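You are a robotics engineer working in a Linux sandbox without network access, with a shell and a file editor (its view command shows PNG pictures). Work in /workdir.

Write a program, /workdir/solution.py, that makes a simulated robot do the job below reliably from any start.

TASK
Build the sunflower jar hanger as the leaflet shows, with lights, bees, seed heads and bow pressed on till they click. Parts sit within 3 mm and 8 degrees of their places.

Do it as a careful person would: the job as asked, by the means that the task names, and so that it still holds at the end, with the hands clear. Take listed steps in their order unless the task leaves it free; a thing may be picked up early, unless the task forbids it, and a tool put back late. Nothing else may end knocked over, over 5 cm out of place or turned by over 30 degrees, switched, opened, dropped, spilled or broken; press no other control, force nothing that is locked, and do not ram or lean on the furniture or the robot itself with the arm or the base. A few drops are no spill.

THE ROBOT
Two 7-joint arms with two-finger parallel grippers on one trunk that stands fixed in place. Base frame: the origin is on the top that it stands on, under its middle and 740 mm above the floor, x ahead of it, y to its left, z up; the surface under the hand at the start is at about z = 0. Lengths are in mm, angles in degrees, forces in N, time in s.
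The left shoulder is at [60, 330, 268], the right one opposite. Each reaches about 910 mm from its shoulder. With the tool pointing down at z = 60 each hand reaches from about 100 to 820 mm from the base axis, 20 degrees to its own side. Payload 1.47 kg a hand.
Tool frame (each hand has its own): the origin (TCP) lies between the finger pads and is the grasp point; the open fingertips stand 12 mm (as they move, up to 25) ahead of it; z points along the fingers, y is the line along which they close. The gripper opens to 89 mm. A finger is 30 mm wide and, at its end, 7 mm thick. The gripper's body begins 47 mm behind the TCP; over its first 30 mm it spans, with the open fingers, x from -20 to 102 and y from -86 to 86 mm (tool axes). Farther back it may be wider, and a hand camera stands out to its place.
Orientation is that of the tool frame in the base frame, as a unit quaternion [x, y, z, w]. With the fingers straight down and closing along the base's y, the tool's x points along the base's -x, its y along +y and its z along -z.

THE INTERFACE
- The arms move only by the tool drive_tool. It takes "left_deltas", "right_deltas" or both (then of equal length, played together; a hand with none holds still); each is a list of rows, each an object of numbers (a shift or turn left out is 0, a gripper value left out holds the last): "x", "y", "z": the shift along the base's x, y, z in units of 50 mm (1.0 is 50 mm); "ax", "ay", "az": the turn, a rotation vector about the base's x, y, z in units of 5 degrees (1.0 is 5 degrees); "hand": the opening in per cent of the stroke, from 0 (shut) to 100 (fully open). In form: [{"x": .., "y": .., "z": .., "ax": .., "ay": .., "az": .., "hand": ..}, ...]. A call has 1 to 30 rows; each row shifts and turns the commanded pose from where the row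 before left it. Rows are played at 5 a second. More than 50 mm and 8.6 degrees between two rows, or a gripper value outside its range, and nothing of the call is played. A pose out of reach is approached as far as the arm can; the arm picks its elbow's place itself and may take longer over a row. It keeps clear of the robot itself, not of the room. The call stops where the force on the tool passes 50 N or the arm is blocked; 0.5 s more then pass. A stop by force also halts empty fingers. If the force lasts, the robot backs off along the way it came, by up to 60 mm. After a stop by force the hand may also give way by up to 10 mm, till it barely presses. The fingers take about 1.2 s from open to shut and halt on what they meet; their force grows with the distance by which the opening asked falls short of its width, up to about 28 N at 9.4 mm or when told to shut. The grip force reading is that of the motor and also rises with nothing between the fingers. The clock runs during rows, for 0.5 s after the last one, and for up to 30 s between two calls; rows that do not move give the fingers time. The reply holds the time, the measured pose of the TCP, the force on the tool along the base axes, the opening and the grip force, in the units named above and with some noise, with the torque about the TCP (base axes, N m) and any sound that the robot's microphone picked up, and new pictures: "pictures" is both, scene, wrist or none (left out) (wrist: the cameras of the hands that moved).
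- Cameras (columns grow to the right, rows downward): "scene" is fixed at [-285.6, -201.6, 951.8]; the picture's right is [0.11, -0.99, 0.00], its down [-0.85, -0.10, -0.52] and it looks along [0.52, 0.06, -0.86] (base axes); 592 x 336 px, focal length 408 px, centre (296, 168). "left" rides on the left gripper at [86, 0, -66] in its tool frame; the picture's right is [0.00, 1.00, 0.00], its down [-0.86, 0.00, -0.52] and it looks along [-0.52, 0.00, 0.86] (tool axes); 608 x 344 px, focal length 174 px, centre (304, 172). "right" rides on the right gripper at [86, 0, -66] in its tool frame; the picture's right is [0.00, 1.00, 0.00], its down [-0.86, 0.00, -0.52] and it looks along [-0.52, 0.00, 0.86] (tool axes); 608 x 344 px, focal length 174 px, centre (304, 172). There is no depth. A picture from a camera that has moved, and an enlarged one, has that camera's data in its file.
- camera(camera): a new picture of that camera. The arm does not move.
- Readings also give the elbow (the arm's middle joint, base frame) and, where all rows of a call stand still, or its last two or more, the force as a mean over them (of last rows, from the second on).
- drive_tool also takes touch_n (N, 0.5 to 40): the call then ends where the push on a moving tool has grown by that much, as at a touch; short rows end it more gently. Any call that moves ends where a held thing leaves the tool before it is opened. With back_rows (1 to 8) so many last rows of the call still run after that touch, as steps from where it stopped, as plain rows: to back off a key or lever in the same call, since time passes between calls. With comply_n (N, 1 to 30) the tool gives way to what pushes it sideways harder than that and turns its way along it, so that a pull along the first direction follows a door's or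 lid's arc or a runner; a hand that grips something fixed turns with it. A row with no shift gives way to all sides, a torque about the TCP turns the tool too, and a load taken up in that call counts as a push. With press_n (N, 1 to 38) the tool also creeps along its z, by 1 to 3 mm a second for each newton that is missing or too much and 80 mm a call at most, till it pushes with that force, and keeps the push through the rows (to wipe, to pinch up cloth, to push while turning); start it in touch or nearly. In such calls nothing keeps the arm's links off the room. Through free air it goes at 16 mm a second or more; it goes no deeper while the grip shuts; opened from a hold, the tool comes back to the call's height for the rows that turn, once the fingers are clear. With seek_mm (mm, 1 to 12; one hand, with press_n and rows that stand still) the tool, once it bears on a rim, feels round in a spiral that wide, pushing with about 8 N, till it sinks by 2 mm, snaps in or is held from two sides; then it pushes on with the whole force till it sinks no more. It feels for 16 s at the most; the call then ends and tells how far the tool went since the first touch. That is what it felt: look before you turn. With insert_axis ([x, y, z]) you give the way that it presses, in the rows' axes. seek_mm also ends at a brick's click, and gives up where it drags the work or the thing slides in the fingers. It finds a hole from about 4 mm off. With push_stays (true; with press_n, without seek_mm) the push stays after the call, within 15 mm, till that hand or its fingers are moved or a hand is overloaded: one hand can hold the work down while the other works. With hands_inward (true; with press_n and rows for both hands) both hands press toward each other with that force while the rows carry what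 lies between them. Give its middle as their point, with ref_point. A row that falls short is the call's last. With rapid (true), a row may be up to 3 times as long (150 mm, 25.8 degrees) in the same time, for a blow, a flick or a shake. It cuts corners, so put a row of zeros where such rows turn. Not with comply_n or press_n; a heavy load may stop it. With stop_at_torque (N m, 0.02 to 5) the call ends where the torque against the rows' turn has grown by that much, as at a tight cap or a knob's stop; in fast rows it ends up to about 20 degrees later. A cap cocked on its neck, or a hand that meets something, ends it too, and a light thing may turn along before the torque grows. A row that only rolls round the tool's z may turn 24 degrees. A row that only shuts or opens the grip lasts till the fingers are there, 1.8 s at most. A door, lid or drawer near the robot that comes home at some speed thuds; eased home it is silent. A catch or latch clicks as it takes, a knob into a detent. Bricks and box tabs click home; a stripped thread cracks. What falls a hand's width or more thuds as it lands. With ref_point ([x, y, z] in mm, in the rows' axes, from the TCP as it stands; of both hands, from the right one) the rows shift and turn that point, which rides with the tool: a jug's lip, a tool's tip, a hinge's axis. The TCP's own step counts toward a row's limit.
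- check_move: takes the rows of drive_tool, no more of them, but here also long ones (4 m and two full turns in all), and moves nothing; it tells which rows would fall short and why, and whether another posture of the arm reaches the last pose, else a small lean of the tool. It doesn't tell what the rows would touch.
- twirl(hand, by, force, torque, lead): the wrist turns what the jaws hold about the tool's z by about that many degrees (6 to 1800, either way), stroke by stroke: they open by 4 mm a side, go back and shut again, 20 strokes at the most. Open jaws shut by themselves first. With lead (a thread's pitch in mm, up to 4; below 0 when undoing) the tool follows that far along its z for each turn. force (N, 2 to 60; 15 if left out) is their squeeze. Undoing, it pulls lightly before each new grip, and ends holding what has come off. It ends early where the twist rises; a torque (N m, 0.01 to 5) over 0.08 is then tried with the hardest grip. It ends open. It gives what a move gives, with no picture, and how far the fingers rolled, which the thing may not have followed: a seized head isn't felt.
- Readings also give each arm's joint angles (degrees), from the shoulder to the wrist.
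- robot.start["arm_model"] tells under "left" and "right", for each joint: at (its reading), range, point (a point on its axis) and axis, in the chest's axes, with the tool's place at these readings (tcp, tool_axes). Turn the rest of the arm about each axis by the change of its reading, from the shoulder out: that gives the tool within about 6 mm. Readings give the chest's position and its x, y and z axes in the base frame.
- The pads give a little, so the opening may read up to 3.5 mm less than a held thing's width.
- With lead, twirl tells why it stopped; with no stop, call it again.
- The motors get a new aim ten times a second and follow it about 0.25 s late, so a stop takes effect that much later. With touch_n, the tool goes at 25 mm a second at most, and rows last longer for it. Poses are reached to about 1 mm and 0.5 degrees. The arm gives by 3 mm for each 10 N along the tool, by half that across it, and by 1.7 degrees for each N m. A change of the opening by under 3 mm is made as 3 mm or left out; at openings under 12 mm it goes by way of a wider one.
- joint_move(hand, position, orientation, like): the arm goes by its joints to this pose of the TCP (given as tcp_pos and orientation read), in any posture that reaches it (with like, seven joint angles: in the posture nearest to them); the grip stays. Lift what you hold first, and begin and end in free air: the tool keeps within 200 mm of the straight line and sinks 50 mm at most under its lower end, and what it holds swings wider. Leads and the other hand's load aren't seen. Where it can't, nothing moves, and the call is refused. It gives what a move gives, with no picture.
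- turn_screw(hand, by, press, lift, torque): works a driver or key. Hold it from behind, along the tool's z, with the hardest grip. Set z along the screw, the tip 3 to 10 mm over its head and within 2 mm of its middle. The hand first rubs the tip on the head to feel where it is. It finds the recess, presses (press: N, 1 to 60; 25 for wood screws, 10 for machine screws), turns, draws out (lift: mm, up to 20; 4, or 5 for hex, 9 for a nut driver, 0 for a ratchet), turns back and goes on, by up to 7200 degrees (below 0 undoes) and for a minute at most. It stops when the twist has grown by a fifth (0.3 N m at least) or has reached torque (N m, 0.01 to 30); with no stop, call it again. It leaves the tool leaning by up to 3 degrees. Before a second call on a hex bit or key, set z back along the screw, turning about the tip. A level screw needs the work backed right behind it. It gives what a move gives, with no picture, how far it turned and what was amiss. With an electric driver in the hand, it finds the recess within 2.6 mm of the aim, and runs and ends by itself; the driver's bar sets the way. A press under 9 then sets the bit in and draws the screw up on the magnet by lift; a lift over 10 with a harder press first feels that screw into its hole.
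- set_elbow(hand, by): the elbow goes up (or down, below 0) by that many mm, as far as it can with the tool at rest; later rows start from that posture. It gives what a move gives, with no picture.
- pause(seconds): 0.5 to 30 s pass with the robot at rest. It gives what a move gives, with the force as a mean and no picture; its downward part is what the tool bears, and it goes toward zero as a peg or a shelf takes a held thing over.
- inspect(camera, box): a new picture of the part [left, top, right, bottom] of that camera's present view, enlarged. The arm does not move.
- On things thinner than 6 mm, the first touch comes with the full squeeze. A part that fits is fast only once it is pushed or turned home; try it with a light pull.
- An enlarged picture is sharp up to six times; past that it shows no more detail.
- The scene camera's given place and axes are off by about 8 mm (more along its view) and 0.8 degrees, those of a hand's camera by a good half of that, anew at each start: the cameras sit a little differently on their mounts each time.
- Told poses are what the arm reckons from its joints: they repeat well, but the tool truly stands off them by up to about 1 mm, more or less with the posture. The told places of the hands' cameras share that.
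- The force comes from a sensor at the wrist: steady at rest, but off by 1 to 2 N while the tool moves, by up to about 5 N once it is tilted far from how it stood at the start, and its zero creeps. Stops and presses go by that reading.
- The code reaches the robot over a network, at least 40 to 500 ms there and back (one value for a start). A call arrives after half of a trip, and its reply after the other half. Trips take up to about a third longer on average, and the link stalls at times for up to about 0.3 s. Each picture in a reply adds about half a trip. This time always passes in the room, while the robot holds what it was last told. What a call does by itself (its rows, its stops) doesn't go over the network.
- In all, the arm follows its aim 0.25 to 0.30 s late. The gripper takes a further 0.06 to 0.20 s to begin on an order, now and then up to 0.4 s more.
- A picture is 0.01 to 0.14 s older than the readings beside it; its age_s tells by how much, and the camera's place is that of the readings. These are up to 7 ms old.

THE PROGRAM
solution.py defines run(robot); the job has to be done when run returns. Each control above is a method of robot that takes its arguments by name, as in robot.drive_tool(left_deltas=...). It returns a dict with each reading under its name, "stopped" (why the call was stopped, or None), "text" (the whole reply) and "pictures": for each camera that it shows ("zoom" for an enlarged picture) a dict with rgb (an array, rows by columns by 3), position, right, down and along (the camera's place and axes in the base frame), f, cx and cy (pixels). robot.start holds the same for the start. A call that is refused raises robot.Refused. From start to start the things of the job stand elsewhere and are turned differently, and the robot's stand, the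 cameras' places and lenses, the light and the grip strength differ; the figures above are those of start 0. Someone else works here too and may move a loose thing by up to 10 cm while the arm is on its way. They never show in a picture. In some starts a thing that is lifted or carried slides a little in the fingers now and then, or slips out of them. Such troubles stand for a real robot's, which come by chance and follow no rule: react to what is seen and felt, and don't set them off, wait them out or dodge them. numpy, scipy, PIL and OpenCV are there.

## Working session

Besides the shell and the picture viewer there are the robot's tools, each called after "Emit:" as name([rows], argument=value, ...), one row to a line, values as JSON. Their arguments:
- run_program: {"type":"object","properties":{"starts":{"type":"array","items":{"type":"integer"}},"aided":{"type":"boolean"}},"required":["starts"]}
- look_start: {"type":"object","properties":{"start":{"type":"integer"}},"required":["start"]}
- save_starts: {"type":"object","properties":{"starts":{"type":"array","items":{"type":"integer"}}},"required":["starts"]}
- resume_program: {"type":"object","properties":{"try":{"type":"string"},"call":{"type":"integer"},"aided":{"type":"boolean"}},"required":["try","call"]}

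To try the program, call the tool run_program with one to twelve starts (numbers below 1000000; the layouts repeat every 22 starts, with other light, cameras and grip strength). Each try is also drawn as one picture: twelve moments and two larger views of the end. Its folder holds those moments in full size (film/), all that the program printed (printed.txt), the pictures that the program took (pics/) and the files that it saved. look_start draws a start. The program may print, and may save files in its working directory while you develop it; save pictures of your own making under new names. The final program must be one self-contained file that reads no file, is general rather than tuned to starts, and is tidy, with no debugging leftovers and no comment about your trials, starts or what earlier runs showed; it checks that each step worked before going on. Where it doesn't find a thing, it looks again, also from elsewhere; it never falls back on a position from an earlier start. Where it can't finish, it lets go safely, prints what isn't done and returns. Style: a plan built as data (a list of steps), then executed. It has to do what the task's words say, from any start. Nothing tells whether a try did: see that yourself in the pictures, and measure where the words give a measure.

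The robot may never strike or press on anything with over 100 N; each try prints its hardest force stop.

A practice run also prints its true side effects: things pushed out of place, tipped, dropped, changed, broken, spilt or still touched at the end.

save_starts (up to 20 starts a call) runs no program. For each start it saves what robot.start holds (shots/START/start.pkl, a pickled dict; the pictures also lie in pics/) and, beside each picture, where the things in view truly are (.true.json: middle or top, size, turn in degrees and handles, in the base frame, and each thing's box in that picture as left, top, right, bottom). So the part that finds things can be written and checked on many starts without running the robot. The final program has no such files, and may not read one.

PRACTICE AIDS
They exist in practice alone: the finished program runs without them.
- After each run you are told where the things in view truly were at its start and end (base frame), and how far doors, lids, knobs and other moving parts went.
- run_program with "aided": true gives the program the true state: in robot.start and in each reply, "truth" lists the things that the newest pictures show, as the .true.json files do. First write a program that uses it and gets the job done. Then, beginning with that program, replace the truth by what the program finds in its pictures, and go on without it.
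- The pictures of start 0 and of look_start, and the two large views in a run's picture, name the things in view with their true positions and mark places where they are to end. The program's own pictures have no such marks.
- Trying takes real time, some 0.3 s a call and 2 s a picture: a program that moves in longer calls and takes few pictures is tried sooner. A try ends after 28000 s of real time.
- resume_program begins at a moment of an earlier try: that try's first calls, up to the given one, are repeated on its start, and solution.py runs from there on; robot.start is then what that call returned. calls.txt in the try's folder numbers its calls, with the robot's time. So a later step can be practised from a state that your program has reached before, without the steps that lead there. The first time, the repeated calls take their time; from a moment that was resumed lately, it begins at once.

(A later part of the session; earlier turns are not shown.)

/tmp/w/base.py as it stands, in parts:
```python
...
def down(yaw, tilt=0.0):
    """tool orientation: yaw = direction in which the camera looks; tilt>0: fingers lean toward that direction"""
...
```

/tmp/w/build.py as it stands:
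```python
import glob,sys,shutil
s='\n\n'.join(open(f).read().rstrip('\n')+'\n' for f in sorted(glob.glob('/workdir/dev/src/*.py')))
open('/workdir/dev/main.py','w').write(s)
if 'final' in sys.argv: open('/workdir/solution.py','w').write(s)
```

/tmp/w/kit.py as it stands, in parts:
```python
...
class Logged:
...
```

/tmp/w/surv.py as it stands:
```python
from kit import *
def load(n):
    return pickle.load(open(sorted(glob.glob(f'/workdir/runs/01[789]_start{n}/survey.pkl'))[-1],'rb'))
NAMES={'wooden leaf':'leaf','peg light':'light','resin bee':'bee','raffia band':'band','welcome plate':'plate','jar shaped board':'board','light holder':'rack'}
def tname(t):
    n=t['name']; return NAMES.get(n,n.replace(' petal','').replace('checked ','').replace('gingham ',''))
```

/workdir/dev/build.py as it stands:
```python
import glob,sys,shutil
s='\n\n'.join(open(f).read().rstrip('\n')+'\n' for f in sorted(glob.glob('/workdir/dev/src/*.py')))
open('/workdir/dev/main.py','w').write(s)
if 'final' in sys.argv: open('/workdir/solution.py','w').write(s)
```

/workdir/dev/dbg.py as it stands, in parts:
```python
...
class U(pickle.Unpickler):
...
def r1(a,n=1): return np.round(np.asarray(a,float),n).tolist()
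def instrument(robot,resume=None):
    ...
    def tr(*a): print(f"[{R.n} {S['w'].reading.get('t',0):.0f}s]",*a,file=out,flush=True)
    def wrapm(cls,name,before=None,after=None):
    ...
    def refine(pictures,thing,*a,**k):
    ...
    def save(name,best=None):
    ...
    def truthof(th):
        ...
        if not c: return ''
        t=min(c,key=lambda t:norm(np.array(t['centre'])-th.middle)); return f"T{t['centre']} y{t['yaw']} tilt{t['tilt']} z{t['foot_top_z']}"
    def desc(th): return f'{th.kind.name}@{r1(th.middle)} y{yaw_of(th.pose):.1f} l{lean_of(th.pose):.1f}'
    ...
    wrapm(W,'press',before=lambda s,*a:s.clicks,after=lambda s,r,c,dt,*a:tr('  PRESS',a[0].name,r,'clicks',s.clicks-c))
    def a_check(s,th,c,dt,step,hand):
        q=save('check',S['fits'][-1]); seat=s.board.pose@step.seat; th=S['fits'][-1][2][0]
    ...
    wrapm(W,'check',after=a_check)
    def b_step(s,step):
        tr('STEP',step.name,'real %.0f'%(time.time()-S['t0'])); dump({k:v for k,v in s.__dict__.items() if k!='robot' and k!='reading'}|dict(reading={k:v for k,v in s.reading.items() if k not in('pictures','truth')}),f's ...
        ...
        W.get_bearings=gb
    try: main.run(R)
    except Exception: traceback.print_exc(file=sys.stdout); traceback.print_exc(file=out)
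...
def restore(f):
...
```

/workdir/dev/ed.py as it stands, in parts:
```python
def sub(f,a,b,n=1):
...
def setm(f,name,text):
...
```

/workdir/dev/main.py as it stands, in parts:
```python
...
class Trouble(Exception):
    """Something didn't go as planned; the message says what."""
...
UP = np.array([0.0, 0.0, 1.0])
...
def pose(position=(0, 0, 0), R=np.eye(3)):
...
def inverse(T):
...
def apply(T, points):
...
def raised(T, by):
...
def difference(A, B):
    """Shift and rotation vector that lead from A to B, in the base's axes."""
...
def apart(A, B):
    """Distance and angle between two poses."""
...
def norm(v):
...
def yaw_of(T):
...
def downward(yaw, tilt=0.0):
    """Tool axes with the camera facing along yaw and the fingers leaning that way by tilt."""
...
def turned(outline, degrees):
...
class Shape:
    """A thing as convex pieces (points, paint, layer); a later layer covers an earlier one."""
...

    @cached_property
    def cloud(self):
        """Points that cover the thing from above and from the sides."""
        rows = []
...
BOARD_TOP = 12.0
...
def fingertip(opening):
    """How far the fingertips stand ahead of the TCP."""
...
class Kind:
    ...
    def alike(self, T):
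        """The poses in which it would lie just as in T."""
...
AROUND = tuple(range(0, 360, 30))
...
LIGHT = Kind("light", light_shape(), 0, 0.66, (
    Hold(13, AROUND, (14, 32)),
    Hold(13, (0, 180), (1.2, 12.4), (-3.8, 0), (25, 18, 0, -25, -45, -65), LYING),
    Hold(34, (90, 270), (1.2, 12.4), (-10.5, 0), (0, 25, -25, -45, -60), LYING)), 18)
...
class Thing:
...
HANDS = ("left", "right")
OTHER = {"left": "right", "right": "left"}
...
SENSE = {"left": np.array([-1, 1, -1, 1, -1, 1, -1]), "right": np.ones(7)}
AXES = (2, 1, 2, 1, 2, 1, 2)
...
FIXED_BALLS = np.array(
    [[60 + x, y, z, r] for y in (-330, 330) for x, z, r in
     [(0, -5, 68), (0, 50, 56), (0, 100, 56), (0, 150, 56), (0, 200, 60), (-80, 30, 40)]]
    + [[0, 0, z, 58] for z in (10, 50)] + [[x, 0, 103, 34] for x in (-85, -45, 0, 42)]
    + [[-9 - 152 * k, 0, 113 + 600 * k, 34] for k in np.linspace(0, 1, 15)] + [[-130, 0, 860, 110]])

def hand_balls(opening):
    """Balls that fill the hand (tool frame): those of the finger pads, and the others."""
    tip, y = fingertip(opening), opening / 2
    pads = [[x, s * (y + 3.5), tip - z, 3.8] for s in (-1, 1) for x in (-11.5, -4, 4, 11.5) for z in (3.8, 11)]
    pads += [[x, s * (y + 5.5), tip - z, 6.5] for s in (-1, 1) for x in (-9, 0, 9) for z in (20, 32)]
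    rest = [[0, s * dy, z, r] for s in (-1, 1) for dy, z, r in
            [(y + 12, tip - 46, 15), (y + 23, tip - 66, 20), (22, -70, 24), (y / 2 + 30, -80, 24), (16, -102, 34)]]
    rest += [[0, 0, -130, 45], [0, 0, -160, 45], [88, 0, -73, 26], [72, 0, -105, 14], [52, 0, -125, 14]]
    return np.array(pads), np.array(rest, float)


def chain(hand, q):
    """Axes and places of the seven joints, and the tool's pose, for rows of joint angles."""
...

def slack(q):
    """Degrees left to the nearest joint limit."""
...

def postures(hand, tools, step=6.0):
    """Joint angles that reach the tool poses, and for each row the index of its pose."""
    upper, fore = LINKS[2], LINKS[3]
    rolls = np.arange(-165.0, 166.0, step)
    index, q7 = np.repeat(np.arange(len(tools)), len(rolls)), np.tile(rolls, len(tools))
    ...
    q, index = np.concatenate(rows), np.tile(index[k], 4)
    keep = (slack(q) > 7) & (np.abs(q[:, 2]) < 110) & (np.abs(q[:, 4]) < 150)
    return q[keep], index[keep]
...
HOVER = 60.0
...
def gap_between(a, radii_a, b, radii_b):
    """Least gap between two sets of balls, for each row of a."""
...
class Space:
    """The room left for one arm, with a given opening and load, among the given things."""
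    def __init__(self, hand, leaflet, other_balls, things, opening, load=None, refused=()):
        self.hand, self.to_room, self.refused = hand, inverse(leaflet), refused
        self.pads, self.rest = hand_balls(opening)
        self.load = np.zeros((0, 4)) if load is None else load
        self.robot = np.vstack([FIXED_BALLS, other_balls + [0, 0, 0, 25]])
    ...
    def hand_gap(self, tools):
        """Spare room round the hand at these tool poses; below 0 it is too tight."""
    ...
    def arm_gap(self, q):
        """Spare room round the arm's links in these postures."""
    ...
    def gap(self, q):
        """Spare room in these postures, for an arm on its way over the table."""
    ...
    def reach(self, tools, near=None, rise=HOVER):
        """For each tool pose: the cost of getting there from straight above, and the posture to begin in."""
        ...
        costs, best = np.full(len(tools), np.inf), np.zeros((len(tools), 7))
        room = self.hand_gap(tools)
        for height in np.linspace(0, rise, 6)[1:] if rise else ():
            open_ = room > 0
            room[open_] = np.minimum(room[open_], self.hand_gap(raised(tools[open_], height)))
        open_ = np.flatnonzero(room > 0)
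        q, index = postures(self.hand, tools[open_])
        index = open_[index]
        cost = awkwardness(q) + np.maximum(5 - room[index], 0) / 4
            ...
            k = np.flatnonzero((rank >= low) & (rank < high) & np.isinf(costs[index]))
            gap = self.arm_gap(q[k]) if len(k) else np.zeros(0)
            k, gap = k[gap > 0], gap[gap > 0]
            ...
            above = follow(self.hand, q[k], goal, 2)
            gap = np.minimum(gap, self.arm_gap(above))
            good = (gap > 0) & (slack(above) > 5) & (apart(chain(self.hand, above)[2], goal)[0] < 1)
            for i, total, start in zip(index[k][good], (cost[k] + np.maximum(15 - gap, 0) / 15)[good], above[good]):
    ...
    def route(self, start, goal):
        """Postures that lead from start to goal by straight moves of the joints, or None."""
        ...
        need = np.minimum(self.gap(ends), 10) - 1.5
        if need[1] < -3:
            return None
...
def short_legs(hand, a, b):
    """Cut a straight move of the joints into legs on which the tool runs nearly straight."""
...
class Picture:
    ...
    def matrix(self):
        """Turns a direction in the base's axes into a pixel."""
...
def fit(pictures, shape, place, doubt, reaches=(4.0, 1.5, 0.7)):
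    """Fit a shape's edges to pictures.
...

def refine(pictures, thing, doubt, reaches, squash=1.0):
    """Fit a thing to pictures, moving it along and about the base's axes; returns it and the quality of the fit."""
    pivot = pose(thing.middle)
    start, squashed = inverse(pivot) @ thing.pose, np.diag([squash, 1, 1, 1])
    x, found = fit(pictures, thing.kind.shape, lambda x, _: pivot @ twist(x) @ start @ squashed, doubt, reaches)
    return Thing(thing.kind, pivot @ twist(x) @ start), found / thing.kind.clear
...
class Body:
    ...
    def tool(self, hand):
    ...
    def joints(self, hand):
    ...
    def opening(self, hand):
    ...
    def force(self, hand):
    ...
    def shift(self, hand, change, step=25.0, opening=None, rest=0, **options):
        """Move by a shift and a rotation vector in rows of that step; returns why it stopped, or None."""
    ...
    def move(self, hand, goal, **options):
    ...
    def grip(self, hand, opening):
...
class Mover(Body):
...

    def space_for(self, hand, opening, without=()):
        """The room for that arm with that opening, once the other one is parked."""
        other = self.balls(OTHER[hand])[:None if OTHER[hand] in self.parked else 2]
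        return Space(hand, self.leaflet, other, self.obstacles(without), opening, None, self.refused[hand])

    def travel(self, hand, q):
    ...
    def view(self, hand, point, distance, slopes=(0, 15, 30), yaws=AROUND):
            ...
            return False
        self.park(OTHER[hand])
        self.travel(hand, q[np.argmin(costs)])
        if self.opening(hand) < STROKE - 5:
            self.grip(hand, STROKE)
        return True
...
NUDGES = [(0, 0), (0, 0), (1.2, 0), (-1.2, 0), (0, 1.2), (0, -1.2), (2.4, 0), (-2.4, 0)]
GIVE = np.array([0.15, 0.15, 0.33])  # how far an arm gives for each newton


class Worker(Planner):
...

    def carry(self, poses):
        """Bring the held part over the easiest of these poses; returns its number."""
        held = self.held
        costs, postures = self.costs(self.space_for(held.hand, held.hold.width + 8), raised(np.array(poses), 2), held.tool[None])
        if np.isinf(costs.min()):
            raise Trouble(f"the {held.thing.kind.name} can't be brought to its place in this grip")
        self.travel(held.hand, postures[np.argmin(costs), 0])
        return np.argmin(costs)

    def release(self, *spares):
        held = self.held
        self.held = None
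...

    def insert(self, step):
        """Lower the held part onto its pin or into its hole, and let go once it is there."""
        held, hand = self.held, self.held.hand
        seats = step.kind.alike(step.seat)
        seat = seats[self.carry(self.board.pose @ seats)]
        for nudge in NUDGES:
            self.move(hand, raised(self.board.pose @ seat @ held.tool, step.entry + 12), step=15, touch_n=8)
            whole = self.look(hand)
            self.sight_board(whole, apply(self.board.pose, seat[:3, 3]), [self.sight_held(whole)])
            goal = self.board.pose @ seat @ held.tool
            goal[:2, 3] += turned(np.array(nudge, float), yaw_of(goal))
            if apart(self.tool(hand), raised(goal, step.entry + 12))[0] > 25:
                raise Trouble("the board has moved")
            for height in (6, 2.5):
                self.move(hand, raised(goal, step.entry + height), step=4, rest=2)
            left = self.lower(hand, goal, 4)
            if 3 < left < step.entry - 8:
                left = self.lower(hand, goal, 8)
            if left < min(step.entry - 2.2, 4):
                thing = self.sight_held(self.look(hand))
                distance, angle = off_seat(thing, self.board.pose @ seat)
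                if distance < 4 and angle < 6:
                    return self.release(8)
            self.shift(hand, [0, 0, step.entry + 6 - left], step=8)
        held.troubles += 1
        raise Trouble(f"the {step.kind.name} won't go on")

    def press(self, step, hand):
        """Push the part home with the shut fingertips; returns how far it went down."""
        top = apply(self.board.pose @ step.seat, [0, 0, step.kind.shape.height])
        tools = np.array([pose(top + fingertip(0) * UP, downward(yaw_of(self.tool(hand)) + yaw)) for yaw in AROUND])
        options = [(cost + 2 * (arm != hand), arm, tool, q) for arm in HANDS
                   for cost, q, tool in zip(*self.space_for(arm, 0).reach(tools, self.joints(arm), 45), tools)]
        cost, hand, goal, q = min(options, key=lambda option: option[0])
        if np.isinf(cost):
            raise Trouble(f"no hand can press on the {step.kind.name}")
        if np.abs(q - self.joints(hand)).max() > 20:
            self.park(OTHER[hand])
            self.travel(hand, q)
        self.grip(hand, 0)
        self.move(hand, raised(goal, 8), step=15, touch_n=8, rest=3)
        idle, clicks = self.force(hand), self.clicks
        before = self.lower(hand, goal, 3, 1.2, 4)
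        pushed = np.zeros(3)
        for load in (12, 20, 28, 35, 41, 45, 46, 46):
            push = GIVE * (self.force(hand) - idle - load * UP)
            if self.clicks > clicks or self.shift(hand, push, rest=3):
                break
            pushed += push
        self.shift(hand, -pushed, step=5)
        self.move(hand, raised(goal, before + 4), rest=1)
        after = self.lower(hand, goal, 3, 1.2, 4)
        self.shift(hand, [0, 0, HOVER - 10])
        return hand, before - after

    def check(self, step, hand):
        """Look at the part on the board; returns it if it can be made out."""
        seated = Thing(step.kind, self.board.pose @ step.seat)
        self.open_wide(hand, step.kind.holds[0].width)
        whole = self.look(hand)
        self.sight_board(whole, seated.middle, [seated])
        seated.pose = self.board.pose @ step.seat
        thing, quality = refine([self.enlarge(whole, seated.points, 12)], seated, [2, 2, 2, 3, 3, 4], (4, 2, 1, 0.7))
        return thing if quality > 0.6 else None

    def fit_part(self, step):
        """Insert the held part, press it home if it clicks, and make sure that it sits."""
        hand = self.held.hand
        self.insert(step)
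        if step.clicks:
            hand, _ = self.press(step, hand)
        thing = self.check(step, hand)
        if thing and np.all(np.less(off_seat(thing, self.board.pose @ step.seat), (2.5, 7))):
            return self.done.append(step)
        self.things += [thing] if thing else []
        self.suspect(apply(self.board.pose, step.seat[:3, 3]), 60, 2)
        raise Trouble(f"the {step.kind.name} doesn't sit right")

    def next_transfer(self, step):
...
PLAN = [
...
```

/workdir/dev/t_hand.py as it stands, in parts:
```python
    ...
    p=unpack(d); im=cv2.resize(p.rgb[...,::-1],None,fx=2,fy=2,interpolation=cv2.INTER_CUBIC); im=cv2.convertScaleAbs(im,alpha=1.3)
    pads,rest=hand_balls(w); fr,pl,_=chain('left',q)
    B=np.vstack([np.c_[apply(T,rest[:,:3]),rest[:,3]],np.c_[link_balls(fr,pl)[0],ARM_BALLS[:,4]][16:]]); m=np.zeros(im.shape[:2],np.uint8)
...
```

```bash
cd /workdir/dev; python3 - <<'E'
from ed import *
setm('20','hand_balls','''
def hand_balls(opening):
    """Balls that fill the hand (tool frame): those of the finger pads, and the others."""
    tip, y = fingertip(opening), opening / 2
    pads = [[x, s * (y + 3.5), tip - z, 3.8] for s in (-1, 1) for x in (-11.5, -4, 4, 11.5) for z in (3.8, 11)]
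    pads += [[x, s * (y + 5.5), tip - z, 6.5] for s in (-1, 1) for x in (-9, 0, 9) for z in (20, 32)]
    rest = [[0, s * dy, z, r] for s in (-1, 1) for dy, z, r in [
        (y + 12, tip - 46, 15), (y + 23, tip - 62, 17), (y + 38, tip - 73, 15), (30, -72, 28), (y / 2 + 30, -85, 22), (16, -105, 36)]]
    rest += [[-42, side, z, 17] for side in (-7, 7) for z in (-91, -107)] + [[0, 44, -163, 11]]
    rest += [[0, 0, -135, 46], [0, 0, -165, 42], [90, 0, -82, 25], [66, 0, -100, 10], [48, 0, -113, 10]]
    return np.array(pads), np.array(rest, float)
''')
sub('20','''def slack(q):''','''def give(hand, q):
    """How far the downward tool gives way for each newton on it, as a matrix."""
    frames, places, T = chain(hand, q)
    J = np.cross(frames[0, range(7), :, AXES], T[0, :3, 3] - places[0]) / 1000
    return J.T @ J + np.diag([0.12, 0.12, 0.28])


def slack(q):''')
sub('10','(25, 18, 0, -25, -45, -65)','(25, 22, 0, -25, -45, -65)')
sub('90','GIVE = np.array([0.15, 0.15, 0.33])  # how far an arm gives for each newton\n','')
sub('90','''        pushed = np.zeros(3)
        for load in (12, 20, 28, 35, 41, 45, 46, 46):
            push = GIVE * (self.force(hand) - idle - load * UP)
''','''        touch, pushed = self.tool(hand)[:3, 3], np.zeros(3)
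        for load in (10, 20, 29, 37, 43, 45):
            push = (give(hand, self.joints(hand)) @ (self.force(hand) - idle - load * UP)
                    + (touch - self.tool(hand)[:3, 3]) * [1, 1, 0])
''')
E
python3 build.py; cat > ../solution.py <<'E'
import sys; sys.path.insert(0,'/workdir/dev')
from dbg import *
def run(robot):
    R=Logged(robot); w=restore('/workdir/runs/021_start9/st/0388_state.pkl'); w.robot=R; w.reading=robot.start
    w.things=[t for t in w.things if t.kind is not LIGHT]
    step=PLAN[8]; h='right'
    def truth():
        R.truth={}; w.grip(h,64); p=w.look(h); w.enlarge(p,apply(w.board.pose@step.seat,[[0,0,20]]),30); print([t for t in R.truth.values() if 'peg' in t['name']][:1])
    truth()
    for k in range(2): print(w.press(step,h),w.clicks); truth()
E
sed -n '434,436p' ../runs/021_start9/log.txt | cut -c1-120; sed -n '433,437p' ../runs/021_start9/calls.txt | cut -c1-120
```

```text
434 504.2 drive_tool {'right_deltas': (1, {'hand': 23.622})} [461.0, -154.8, 43.5] q [21.0, 12.6, 2.6, 136.2, -1.5, 30.5
435 505.7 drive_tool {'right_deltas': (4, {'z': 0.3})} [460.8, -154.5, 103.9] q [20.4, 4.3, 3.3, 134.5, -0.7, 40.5, -134
436 506.9 drive_tool {'right_deltas': (1, {})} [460.8, -154.5, 103.8] q [20.5, 4.3, 3.3, 134.5, -0.7, 40.5, -134.8] F [0
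433 503.2 s inspect
434 504.2 s drive_tool
435 505.7 s drive_tool
436 506.9 s drive_tool
437 509.5 s drive_tool
```

Emit:
resume_program(try="021_start9", call=435, aided=true)

```text
start 9: the program ran to its end; ended at 551 s after 34 calls; force stops 0; side effects: none; picture: runs/023_start9/film.png
truly, at the start (base frame, mm): jar shaped board middle [384.0, -215.0, 27.0], turned -81.0 degrees; wooden leaf middle [167.0, -199.0, 5.0], turned 89.0 degrees; wooden leaf middle [298.0, -611.0, 5.0], turned 147.0 degrees; wooden leaf middle [518.0, -537.0, 5.0], turned -19.0 degrees; large orange petal ring middle [251.0, -755.0, 6.0], turned 25.0 degrees; large yellow petal ring middle [222.0, -482.0, 6.0], turned -67.0 degrees; small orange petal ring middle [623.0, -672.0, 6.0], turned 179.0 degrees; small yellow petal ring middle [602.0, -492.0, 6.0], turned -175.0 degrees; raffia band middle [289.0, 21.0, 6.0], turned -97.0 degrees; welcome plate middle [299.0, 93.0, 5.0], turned 5.0 degrees; peg light middle [182.0, 102.0, 6.0], turned -137.0 degrees; peg light middle [229.0, 139.0, 6.0], turned -145.0 degrees; peg light middle [287.0, 323.0, 6.0], turned -134.0 degrees; peg light middle [218.0, -102.0, 6.0], turned 135.0 degrees; peg light middle [419.0, 31.0, 6.0], turned 40.0 degrees; resin bee middle [552.0, 88.0, 7.0], turned 60.0 degrees
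truly, at the end (base frame, mm): jar shaped board middle [385.0, -215.0, 27.0], turned -81.0 degrees; wooden leaf middle [334.0, -266.0, 17.0], turned 114.0 degrees; wooden leaf middle [428.0, -343.0, 17.0], turned 161.0 degrees; wooden leaf middle [461.0, -281.0, 17.0], turned -61.0 degrees; small orange petal ring middle [623.0, -672.0, 6.0], turned 179.0 degrees; small yellow petal ring middle [602.0, -492.0, 6.0], turned -175.0 degrees; raffia band middle [365.0, -86.0, 18.0], turned -81.0 degrees; welcome plate middle [322.0, -151.0, 17.0], turned 9.0 degrees; peg light middle [182.0, 102.0, 6.0], turned -137.0 degrees; peg light middle [229.0, 139.0, 6.0], turned -145.0 degrees; peg light middle [287.0, 323.0, 6.0], turned -134.0 degrees; peg light middle [218.0, -102.0, 6.0], turned 135.0 degrees; peg light middle [460.0, -155.0, 21.0], turned -67.0 degrees; resin bee middle [389.0, -152.0, 20.0], turned 100.0 degrees; resin bee middle [343.0, -208.0, 20.0], turned 99.0 degrees; resin bee middle [333.0, -368.0, 20.0], turned 99.0 degrees
[{'name': 'peg light', 'centre': [182.0, 102.0, 6.0], 'size': [13.0, 13.0, 34.0], 'yaw': -137.0, 'tilt': 89, 'foot_top_z': [-2.0, 14.0]}]
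('right', np.float64(1.2000000000000028)) 4
[{'name': 'peg light', 'centre': [182.0, 102.0, 6.0], 'size': [13.0, 13.0, 34.0], 'yaw': -137.0, 'tilt': 89, 'foot_top_z': [-2.0, 14.0]}]
('right', np.float64(0.0)) 4
[{'name': 'peg light', 'centre': [182.0, 102.0, 6.0], 'size': [13.0, 13.0, 34.0], 'yaw': -137.0, 'tilt': 89, 'foot_top_z': [-2.0, 14.0]}]
```

```bash
cd /workdir; d=$(ls -d runs/023*); sed -n '5,19p' $d/log.txt | sed 's/ q \[[^]]*\]//' | cut -c1-220
```

```text
5 510.6 drive_tool {'right_deltas': (1, {})} [460.6, -154.3, 103.6] F [0.1, 0.3, -0.5] w 0.0  
6 513.1 drive_tool {'right_deltas': (6, {'x': -0.0, 'y': -0.004, 'z': -0.219, 'ax': -0.007, 'ay': 0.048, 'az': -0.0}), 'touch_n': 8} [460.5, -155.5, 70.5] F [0.4, 0.3, -0.2] w 0.0  
7 515.4 drive_tool {'right_deltas': (12, {'z': -0.023}), 'touch_n': 3} [461.6, -154.9, 64.7] F [0.1, 0.2, 0.5] w 0.0 stopped in row 8 (right hand): the force on the tool changed by as muc 
8 516.8 drive_tool {'right_deltas': (4, {'x': -0.049, 'y': -0.02, 'z': -0.111})} [460.4, -155.1, 64.3] F [0.5, 0.1, 8.0] w 0.0  
9 518.2 drive_tool {'right_deltas': (4, {'x': -0.034, 'y': -0.023, 'z': -0.139})} [461.0, -155.3, 63.1] F [-1.2, -0.3, 19.3] w 0.0  snap
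10 519.4 drive_tool {'right_deltas': (3, {'x': 0.028, 'y': 0.014, 'z': 0.084})} [460.2, -155.5, 64.0] F [0.4, 0.4, -0.3] w 0.0  
11 520.5 drive_tool {'right_deltas': (2, {'x': 0.008, 'y': 0.012, 'z': 0.094, 'ax': -0.041, 'ay': 0.031, 'az': -0.0})} [461.3, -154.4, 69.6] F [0.4, 0.5, -0.3] w 0.0  
12 522.6 drive_tool {'right_deltas': (12, {'z': -0.022}), 'touch_n': 3} [461.2, -154.1, 63.5] F [0.4, 0.2, 0.4] w 0.0 stopped in row 8 (right hand): the force on the tool changed by as muc 
13 523.6 drive_tool {'right_deltas': (2, {'z': 0.5})} [461.0, -154.5, 112.8] F [0.3, 0.2, -0.5] w 0.0  
14 525.4 drive_tool {'right_deltas': (1, {'hand': 71.991})} [461.2, -154.8, 113.4] F [0.4, 0.4, -0.3] w 63.6  
15 526.5 pause {'seconds': 0.5}  
16 None camera {'camera': 'right'}  
17 None inspect {'camera': 'right', 'box': [245, 136, 353, 197]}  
18 528.5 drive_tool {'right_deltas': (1, {})} [461.2, -154.8, 113.4] F [0.3, 0.3, -0.4] w 0.0  
19 531.4 drive_tool {'right_deltas': (6, {'x': -0.004, 'y': -0.001, 'z': -0.284, 'ax': 0.011, 'ay': -0.025, 'az': -0.0}), 'touch_n': 8} [460.6, -154.7, 71.0] F [0.3, 0.3, -0.2] w 0.0  
```

```bash
cd /workdir; sed -n '/STEP bee 3/,/STEP light 2/p' runs/021_start5/trace.txt | cut -c1-190 | grep -v "  board q" | head -48;  sed -n '/STEP bee 2/,$p' runs/021_start14/trace.txt | cut -c1-150 | head -12
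```

```text
[400 508s] STEP bee 3 real 519
[400 508s]  plan bee 3 cpu0 bee@[405.2, 357.2, 7.3] y179.5 l0.0 left c4.4 tilt0 open 31 
[408 520s]   stock [405.0, 357.0] 71.0 cpu0 found ['bee@[405.2, 357.9, 7.3] y179.9 l0.0 T[323.0, -176.0, 20.0] y90.0 tilt0 z[12.0, 27.0]'] unk 0 known 13
[414 531s]   picked w 18.8
[414 531s] TROUBLE Trouble the bee can't be brought to its place in this grip
[414 531s] TROUBLE Trouble the bee can't be brought to its place in this grip
[418 536s]   stock [390.0, 348.0] 120 cpu0 found [] unk 0 known 12
[420 542s]   lower F 2 left -0.4 off [0.1, -0.3] F [-0.8, 0.2, 0.4]
[423 546s]  plan bee 3 cpu0 bee@[390.4, 347.9, 7.4] y-60.0 l0.0 left c5.9 tilt14 open 31 
[428 551s]   stock [390.0, 348.0] 71.0 cpu0 found ['bee@[391.0, 347.5, 7.3] y-59.2 l0.0 T[323.0, -176.0, 20.0] y90.0 tilt0 z[12.0, 27.0]'] unk 0 known 13
[434 561s]   picked w 18.8
[440 569s]   held q0.98 n 1 moved [0.3, 0.2, 0.3, 0.3, -0.2, -0.3] w 18.8 bee@[286.5, -332.3, 36.3] y-90.2 l0.4 T[323.0, -176.0, 20.0] y90.0 tilt0 z[12.0, 27.0]
[444 575s]   lower F 4 left 4.6 off [0.5, -0.1] F [-0.1, -0.8, 0.5]
[449 578s]   held q0.99 n 1 moved [0.2, 0.1, -0.4, -0.0, 0.9, -0.0] w 18.8 bee@[285.7, -331.6, 36.8] y-90.6 l0.7 T[323.0, -176.0, 20.0] y90.0 tilt0 z[12.0, 27.0]
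[453 585s]   lower F 4 left 1.6 off [-0.0, -0.5] F [-0.7, -0.2, 0.9]
[456 586s]   held q0.95 n 1 moved [0.3, 0.0, -0.2, 0.2, 0.2, -0.0] w 18.8 bee@[286.7, -332.0, 21.2] y-90.7 l0.4 T[323.0, -176.0, 20.0] y90.0 tilt0 z[12.0, 27.0]
[470 614s]   lower F 3 left 1.3 off [0.1, -0.3] F [0.2, -0.1, 1.2]
[475 622s]   lower F 3 left 0.4 off [0.1, -0.4] F [0.0, -0.1, 1.0]
[476 623s]   PRESS bee 3 ('right', np.float64(0.8999999999999986)) clicks 1
[481 626s]   CHECK bee 3 q1.05 rel [0.1, 0.3, -0.3, 0.2, -0.2, -0.3] bee@[286.3, -332.2, 19.3] y-90.6 l0.3 T[323.0, -176.0, 20.0] y90.0 tilt0 z[12.0, 27.0]
[481 626s] STEP light 1 real 624
[481 626s]  plan light 1 cpu1 light@[508.0, 166.2, 6.2] y-146.1 l89.0 left c10.3 tilt18 open 25 -> [512.0, 139.0]
[491 646s]   stock [508.0, 166.0] 61.55 cpu0 found ['light@[507.5, 166.9, 6.2] y-146.2 l89.0 T[506.0, 166.0, 6.0] y120.0 tilt89 z[-2.0, 14.0]'] unk 0 known 12
[497 656s]   picked w 12.4
[502 664s]   stock [512.0, 139.0] 120 cpu0 found [] unk 0 known 11
[504 671s]   lower F 2 left -0.2 off [-0.5, 0.7] F [0.5, -1.1, 0.6]
[507 675s]  plan light 1 cpu1 light@[512.0, 139.0, 17.1] y60.0 l0.0 left c1.0 tilt0 open 25 
[514 683s]   stock [512.0, 139.0] 61.55 cpu0 found ['light@[512.5, 138.7, 17.1] y-0.1 l0.0 T[511.0, 139.0, 17.0] y-106.0 tilt0 z[0.0, 35.0]'] unk 0 known 12
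[520 693s]   picked w 12.4
[525 700s]   held q1.03 n 1 moved [0.6, -0.3, -0.1, 0.8, 0.6, 0.0] w 12.4 light@[447.6, -143.4, 41.9] y29.7 l0.9 T[447.0, -142.0, 42.0] y-136.0 tilt1 z[25.0, 60.0]
[529 707s]   lower F 4 left 1.2 off [0.0, -0.7] F [-0.6, -0.3, 1.0]
[532 708s]   held q0.99 n 13 moved [-4.7, -0.7, 0.2, 1.8, -8.9, -0.1] w 12.4 light@[447.7, -145.8, 21.6] y29.3 l9.2 T[447.0, -143.0, 23.0] y-136.0 tilt1 z[5.0, 40.0]
[537 713s]   held q1.11 n 13 moved [4.6, 0.7, 0.2, -1.7, 9.0, -0.4] w 12.4 light@[447.7, -140.4, 41.3] y29.7 l9.5 T[447.0, -140.0, 43.0] y-136.0 tilt9 z[24.0, 61.0]
[541 720s]   lower F 4 left 1.0 off [0.1, -0.6] F [-0.6, -0.3, 1.3]
[544 721s]   held q1.03 n 13 moved [-4.7, -0.2, -0.3, 0.8, -9.2, -0.0] w 12.4 light@[447.7, -145.5, 21.7] y29.4 l9.8 T[447.0, -142.0, 23.0] y-136.0 tilt1 z[5.0, 40.0]
[549 725s]   held q1.12 n 13 moved [10.0, -0.2, -1.7, 0.2, 16.3, -0.0] w 12.4 light@[447.6, -137.2, 42.5] y29.3 l16.3 T[447.0, -140.0, 42.0] y-136.0 tilt9 z[23.0, 60.0]
[553 731s]   lower F 4 left 8.7 off [-0.1, -0.2] F [-0.5, -0.3, 1.0]
[558 735s]   held q0.87 n 1 moved [0.4, 0.3, -0.2, 0.0, 0.3, -0.0] w 12.4 light@[447.5, -142.2, 41.6] y30.0 l0.6 T[446.0, -145.0, 41.0] y-137.0 tilt8 z[22.0, 59.0]
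[562 740s]   lower F 4 left 9.2 off [-0.4, 0.0] F [-1.0, -0.8, 0.5]
[567 744s]   held q1.12 n 13 moved [-5.3, 0.2, 1.0, -1.1, -7.9, -0.1] w 12.4 light@[448.1, -146.2, 40.4] y29.2 l8.1 T[447.0, -146.0, 40.0] y-137.0 tilt8 z[22.0, 59.0]
[571 750s]   lower F 4 left 1.8 off [0.0, 0.2] F [-0.3, -0.6, 0.8]
[574 752s]   held q1.06 n 13 moved [-5.8, 0.1, 1.2, 0.4, -8.7, 0.1] w 12.4 light@[446.9, -145.9, 21.5] y28.9 l8.7 T[446.0, -142.0, 23.0] y-137.0 tilt0 z[5.0, 40.0]
[579 756s]   held q1.09 n 13 moved [5.2, -0.1, 0.2, -0.6, 9.4, 0.0] w 12.4 light@[447.6, -140.5, 41.7] y29.3 l9.4 T[447.0, -140.0, 43.0] y-137.0 tilt9 z[25.0, 61.0]
[583 762s]   lower F 4 left 5.5 off [-0.7, -0.5] F [-0.3, -0.4, 0.5]
[588 765s]   held q1.03 n 1 moved [0.2, 0.3, -0.3, 0.0, 0.0, -0.0] w 12.4 light@[447.7, -141.8, 41.0] y29.8 l0.1 T[447.0, -141.0, 42.0] y-136.0 tilt1 z[24.0, 59.0]
[592 771s]   lower F 4 left 7.7 off [0.7, -1.0] F [-0.9, -0.7, 0.7]
[597 774s]   held q1.03 n 1 moved [0.0, -0.2, -0.3, 0.0, -0.0, 0.0] w 12.4 light@[446.9, -142.7, 41.5] y29.6 l0.2 T[446.0, -142.0, 42.0] y-137.0 tilt1 z[25.0, 59.0]
[601 781s]   lower F 4 left 7.7 off [-0.1, -0.5] F [-0.7, -0.8, 0.6]
[309 328s] STEP bee 2 real 327
[309 328s]  plan bee 2 cpu0 bee@[587.7, 75.9, 7.3] y42.6 l0.0 left c3.3 tilt0 open 31 
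[311 335s] TROUBLE Trouble there is no free way for the left arm
[311 335s]  plan bee 2 cpu0 bee@[587.7, 75.9, 7.3] y42.6 l0.0 left c4.1 tilt0 open 31 
[311 335s] TROUBLE Trouble there is no free way for the left arm
[311 335s]  plan bee 2 cpu0 bee@[587.7, 75.9, 7.3] y42.6 l0.0 left c4.3 tilt0 open 31 
[311 335s] TROUBLE Trouble there is no free way for the left arm
[311 335s]  plan bee 2 cpu0 bee@[587.7, 75.9, 7.3] y42.6 l0.0 right c4.4 tilt0 open 31 
[311 335s] TROUBLE Trouble there is no free way for the right arm
[311 335s]  plan bee 2 cpu0 bee@[587.7, 75.9, 7.3] y42.6 l0.0 left c4.6 tilt0 open 31 
[311 335s] TROUBLE Trouble there is no free way for the left arm
[311 335s]  plan bee 2 cpu0 bee@[587.7, 75.9, 7.3] y42.6 l0.0 left c5.1 tilt0 open 31 
```

```bash
cd /workdir/dev; python3 - <<'E'
from dbg import *
w=restore('/workdir/runs/021_start5/st/0414_trouble.pkl'); step=PLAN[7]; h=w.held; print(w.parked)
for parked in ({'right'},set()):
    w.parked=parked
    for tool in (h.tool,min(h.hold.tools,key=lambda T:sum(apart(T,h.tool)))):
        print(parked,w.costs(w.space_for('left',27),raised(w.board.pose@step.seat,2)[None],tool[None]))
for run,n,k in (('021_start9',None,2),('021_start5',None,0),('021_start8',None,0),('021_start14',None,6)):
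    f=[f for f in sorted(glob.glob(f'/workdir/runs/{run}/st/*trouble.pkl'))]; f=f[0] if run!='021_start14' else f[-1]; w=restore(f); w.refused={h:[] for h in HANDS}; t=w.plan(PLAN[k]); sp=w.space(t.hand)
    ends=np.array([w.joints(t.hand),t.posture]); print(run,f[-16:],t.hand,w.parked,w.opening(t.hand),sp.gap(ends),sp.arm_gap(ends),ends.round(), sp.route(*ends) is not None)
E
```

```text
{'right'}
{'right'} (array([[inf]]), array([[[0., 0., 0., 0., 0., 0., 0.]]]))
{'right'} (array([[inf]]), array([[[0., 0., 0., 0., 0., 0., 0.]]]))
set() (array([[inf]]), array([[[0., 0., 0., 0., 0., 0., 0.]]]))
set() (array([[inf]]), array([[[0., 0., 0., 0., 0., 0., 0.]]]))
021_start9 0144_trouble.pkl left {'right', 'left'} 88.8 [21.   15.57] [21.   15.57] [[-75. -25.   0.  75.   0. 130. 106.]
 [ 96.  18. -18. 125.  19.  26. 153.]] True
021_start5 0074_trouble.pkl left {'right', 'left'} 88.8 [21.   10.36] [21.   10.36] [[-75. -25.   0.  75.   0. 130. 105.]
 [ 54.  29.  20. 105.  21.  54.  65.]] True
021_start8 0074_trouble.pkl left {'right', 'left'} 88.8 [21. 21.] [21. 21.] [[-73. -25.  -1.  75.  -0. 130.  75.]
 [ 64.  51.   4.  65.  12.  65.  82.]] True
021_start14 0311_trouble.pkl left {'right', 'left'} 88.7 [ 21.   -20.11] [21. 21.] [[-73. -25.  -1.  75.  -0. 130.  88.]
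 [ 25.  31.   1.  98.  -1.  51.  69.]] False
```

```bash
cd /workdir/dev; python3 - <<'E'
from ed import *
# care factor
sub('30','''        self.hand, self.to_room, self.refused = hand, inverse(leaflet), refused
''','''        self.hand, self.to_room, self.refused = hand, inverse(leaflet), refused
        self.ease = 0.0  # by how much the margins may be cut
''')
sub('30','''        room = self.hand_gap(tools)
        for height in np.linspace(0, rise, 6)[1:] if rise else ():
            open_ = room > 0
            room[open_] = np.minimum(room[open_], self.hand_gap(raised(tools[open_], height)))
        open_ = np.flatnonzero(room > 0)
        q, index = postures(self.hand, tools[open_])
''','''        room = np.full(len(tools), np.inf)
        for height in np.linspace(0, rise, 6 if rise else 1):
            open_ = room > 0
            room[open_] = np.minimum(room[open_], self.hand_gap(raised(tools[open_], height)) + self.ease / 3)
        open_ = np.flatnonzero(room > 0)
        q, index = postures(self.hand, tools[open_], 7 - self.ease / 2)
''')
sub('30','gap = self.arm_gap(q[k]) if len(k) else np.zeros(0)','gap = self.arm_gap(q[k]) + self.ease if len(k) else np.zeros(0)')
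sub('30','''            gap = np.minimum(gap, self.arm_gap(above))
            good = (gap > 0) & (slack(above) > 5)''','''            gap = np.minimum(gap, self.arm_gap(above) + self.ease)
            good = (gap > 0) & (slack(above) > 5 - self.ease / 3)''')
sub('30','if need[1] < -3:','if need[1] < -8:')
sub('20','def postures(hand, tools, step=6.0):\n    """Joint angles that reach the tool poses, and for each row the index of its pose."""','def postures(hand, tools, least_slack):\n    """Joint angles that reach the tool poses, and for each row the index of its pose."""')
sub('20','np.arange(-165.0, 166.0, step)','np.arange(-168.0, 169.0, 6.0)')
sub('20','slack(q) > 7','slack(q) > least_slack')
setm('70','space_for','''
    def space_for(self, hand, opening, without=()):
        """The room for that arm with that opening, once the other one has made way."""
        return Space(hand, self.leaflet, self.balls(OTHER[hand])[:2], self.obstacles(without), opening, None, self.refused[hand])
''')
setm('70','travel','''
    def go(self, hand, q):
        """Move the arm to that posture by a free way."""
        way = self.space(hand).route(self.joints(hand), q)
        try:
            if way is None:
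                raise Trouble(f"there is no free way for the {hand} arm")
            self.parked.discard(hand)
            for a, b in zip(way, way[1:]):
                for leg in short_legs(hand, a, b):
                    stopped = self.swing(hand, leg)
                    if stopped:
                        raise Trouble(f"the {hand} arm was stopped on its way: {stopped}")
        except Dropped:
            raise
        except Trouble:
            self.refused[hand].append(q)
            raise

    def travel(self, hand, q, opening=None):
        """Get the other arm out of the way, set the fingers and go to that posture."""
        self.park(OTHER[hand], np.vstack([self.balls(hand, q) - [0, 0, down, 0] for down in (0, HOVER)]))
        if opening is not None and abs(self.opening(hand) - opening) > 2:
            self.grip(hand, opening)
        self.go(hand, q)
''')
setm('70','park','''
    def park(self, hand, needed=FIXED_BALLS[-1:]):
        """Fold the arm up over its own base, facing away from the other one and clear of the balls that it needs."""
        def hindrance(q):
            balls = self.balls(hand, q)[2:]
            return max(50 - gap_between(balls[:, :3], balls[:, 3], needed[:, :3], needed[:, 3]), 0)

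        if hand in self.parked and hindrance(None) < 10:
            return
        side, roll = (1 if hand == "left" else -1), self.joints(hand)[6] * SENSE[hand][6]
        options = np.array([[side * out, lean, 0, 75, 0, 105 - lean, np.clip(roll + turn, -150, 150)]
                            for out in range(0, 151, 15) for lean in (-25, -5, 15) for turn in (0, 60, -60, 120, -120)])
        cost = np.abs(side * options[:, 0] - 75) / 15 + np.abs(options[:, 6] - roll) / 60 + options[:, 1] / 20
        options = options * SENSE[hand]
        cost += sum(4 * (np.abs(options - q).max(1) < 10) for q in self.refused[hand]) + np.array(list(map(hindrance, options)))
        self.go(hand, options[np.argmin(cost + np.maximum(15 - self.space(hand).gap(options), 0))])
        self.parked.add(hand)
''')
sub('70','''        self.park(OTHER[hand])
        self.travel(hand, q[np.argmin(costs)])
''','''        self.travel(hand, q[np.argmin(costs)])
''')
sub('90','''        self.park(OTHER[hand])
        self.travel(hand, transfer.posture)
''','''        self.travel(hand, transfer.posture, transfer.opening)
''')
setm('90','carry','''
    def carry(self, poses):
        """Bring the held part over the easiest of these poses; returns its number."""
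        held, space = self.held, self.space_for(self.held.hand, self.held.hold.width + 8)
        for space.ease in (0, 5):
            costs, postures = self.costs(space, raised(np.array(poses), space.ease / 2), held.tool[None])
            if np.isfinite(costs.min()):
                self.travel(held.hand, postures[np.argmin(costs), 0])
                return np.argmin(costs)
        raise Trouble(f"the {held.thing.kind.name} can't be brought to its place in this grip")
''')
sub('90','''            self.park(OTHER[hand])
            self.travel(hand, q)
        self.grip(hand, 0)
''','''            self.travel(hand, q, 0)
        self.grip(hand, 0)
''')
sub('10','''    @cached_property
    def cloud(self):
        """Points that cover''','''    def above(self, z):
        """The shape without what lies under that height."""
        return Shape([(np.maximum(points, [-np.inf, -np.inf, z]), paint, layer) for points, paint, layer in self.pieces])

    @cached_property
    def cloud(self):
        """Points that cover''')
sub('50','''def refine(pictures, thing, doubt, reaches, squash=1.0):
    """Fit a thing to pictures, moving it along and about the base's axes; returns it and the quality of the fit."""
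''','''def refine(pictures, thing, doubt, reaches, squash=1.0, sunk=0.0):
    """Fit a thing to pictures, moving it along and about the base's axes; returns it and the quality of the fit."""
    shape = thing.kind.shape.above(sunk) if sunk > 0 else thing.kind.shape
''')
sub('50','fit(pictures, thing.kind.shape, lambda','fit(pictures, shape, lambda')
setm('90','insert','''
    def insert(self, step):
        """Lower the held part onto its pin or into its hole, and let go once it is there."""
        held, hand = self.held, self.held.hand
        seats = step.kind.alike(step.seat)
        seat = seats[self.carry(self.board.pose @ seats)]
        for nudge in NUDGES:
            self.move(hand, raised(self.board.pose @ seat @ held.tool, step.entry + 12), step=15, touch_n=8)
            whole = self.look(hand)
            self.sight_board(whole, apply(self.board.pose, seat[:3, 3]), [self.sight_held(whole)])
            goal = self.board.pose @ seat @ held.tool
            goal[:2, 3] += turned(np.array(nudge, float), yaw_of(goal))
            if apart(self.tool(hand), raised(goal, step.entry + 12))[0] > 25:
                raise Trouble("the board has moved")
            for height in (6, 2.5):
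                self.move(hand, raised(goal, step.entry + height), step=4, rest=2)
            left = self.lower(hand, goal, 4)
            if 3 < left < step.entry - 8:
                left = self.lower(hand, goal, 8)
            if left < min(step.entry - 2.2, 4) and self.sits(step, self.in_hand(), self.look(hand), 4):
                return self.release(8)
            self.shift(hand, [0, 0, step.entry + 6 - left], step=8)
        held.troubles += 1
        raise Trouble(f"the {step.kind.name} won't go on")

    def sits(self, step, guess, whole, within):
        """Whether the picture shows the part, taken to be at the guess, within that distance of its seat."""
        picture = replace(self.enlarge(whole, guess.points, 12), gloom=0.4)
        squash = min(self.opening(whole.hand) / 18.5, 1.0) if step.kind.holds[0].shut else 1.0
        thing, quality = refine([picture], guess, [2, 2, 1, 2, 2, 4], (4, 2, 1, 0.7), squash, BOARD_TOP - guess.pose[2, 3])
        return quality > 0.6 and np.all(np.less(off_seat(thing, self.board.pose @ step.seat), (within, 7)))
''')
setm('90','press','''
    def press(self, step, hand):
        """Push the part home with the shut fingertips; returns the hand that did so and how far the part went down."""
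        top = apply(self.board.pose @ step.seat, [0, 0, step.kind.shape.height])
        tools = np.array([pose(top + fingertip(0) * UP, downward(yaw_of(self.tool(hand)) + 180 + yaw)) for yaw in AROUND])
        options = [(cost + 2 * (arm != hand), arm, tool, q) for arm in HANDS
                   for cost, q, tool in zip(*self.space_for(arm, 0).reach(tools, self.joints(arm), 45), tools)]
        cost, hand, goal, q = min(options, key=lambda option: option[0])
        if np.isinf(cost):
            raise Trouble(f"no hand can press on the {step.kind.name}")
        if np.abs(q - self.joints(hand)).max() > 20:
            self.travel(hand, q, 0)
        self.grip(hand, 0)
        self.move(hand, raised(goal, 8), step=15, touch_n=8, rest=3)
        idle, clicks = self.force(hand), self.clicks
        before = self.lower(hand, goal, 3, 1.2, 4)
        touch, pushed = self.tool(hand)[:3, 3], np.zeros(3)
        for load in (10, 20, 29, 37, 43, 45):
            push = (give(hand, self.joints(hand)) @ (self.force(hand) - idle - load * UP)
                    + (touch - self.tool(hand)[:3, 3]) * [1, 1, 0])
            if self.clicks > clicks or self.shift(hand, push, rest=3):
                break
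            pushed += push
        self.shift(hand, -pushed, step=5)
        self.move(hand, raised(goal, before + 4), rest=1)
        after = self.lower(hand, goal, 3, 1.2, 4)
        self.shift(hand, [0, 0, HOVER - 10])
        return hand, before - after
''')
setm('90','check','''
    def check(self, step, hand):
        """Look at the board; returns whether the part sits on it as it should."""
        seated = Thing(step.kind, self.board.pose @ step.seat)
        self.open_wide(hand, step.kind.holds[0].width)
        whole = self.look(hand)
        self.sight_board(whole, seated.middle, [seated])
        return self.sits(step, Thing(step.kind, self.board.pose @ step.seat), whole, 2.5)
''')
setm('90','fit_part','''
    def fit_part(self, step):
        """Insert the held part, press it home if it clicks, and make sure that it sits."""
        hand, clicks = self.held.hand, self.clicks
        self.insert(step)
        for _ in range(3 * step.clicks):
            if self.clicks == clicks:
                hand, _ = self.press(step, hand)
        if self.check(step, hand) or self.clicks > clicks:
            return self.done.append(step)
        self.suspect(apply(self.board.pose, step.seat[:3, 3]), 60, 2)
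        raise Trouble(f"the {step.kind.name} doesn't sit right")
''')
E
python3 - <<'E'
s=open('/workdir/dev/dbg.py').read()
a=s.index('    def a_check'); b=s.index('    def b_step')
s=s[:a]+'''    def a_sits(s,ok,c,dt,step,guess,whole,within):
        q=save('sits' if s.held else 'check',S['fits'][-1]); seat=s.board.pose@step.seat; th=S['fits'][-1][2][0]
        rel=min((difference(np.eye(4),inverse(T)@th.pose) for T in step.kind.alike(seat)),key=lambda d:norm(d[3:]))
        tr('  sits' if s.held else '  CHECK',step.name,ok,'q%.2f'%q,'rel',r1(rel),desc(th),truthof(th))
    wrapm(W,'sits',clear,a_sits)
'''+s[b:]
s=s.replace("return f\"T{t['centre']}","return '' if norm(np.array(t['centre'])-th.middle)>40 else f\"T{t['centre']}")
s=s.replace("    try: main.run(R)","    main.print=lambda *a:(tr('PRINT',*a),'Not done' in a[0] and print(a[0][:60]))\n    try: main.run(R)")
open('/workdir/dev/dbg.py','w').write(s)
E
python3 build.py; cp wrapper.py ../solution.py; python3 t_plan.py 9 2
```

```text
9 8s 
2 10s welcome plate: via(light l c6.9 tilt25 [229. 128.]->[  87. -127.] 0s); light 4: via(light l c1.4 tilt0 [ 152. -177.]->[ 160. -164.] 1s); light 4: via(light l c1.4 tilt0 [ 152. -177.]->[ 160. -164.] 1s); light 4: via(light l c1.4 tilt0 [ 152. -177.]->[ 160. -164.] 1s); !!light 4 LOOP; light 5: via(light l c1.4 tilt0 [ 152. -177.]->[ 160. -164.] 1s); light 5: via(light l c1.4 tilt0 [ 152. -177.]->[ 160. -164.] 1s); light 5: via(light l c1.4 tilt0 [ 152. -177.]->[ 160. -164.] 1s); !!light 5 LOOP
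```

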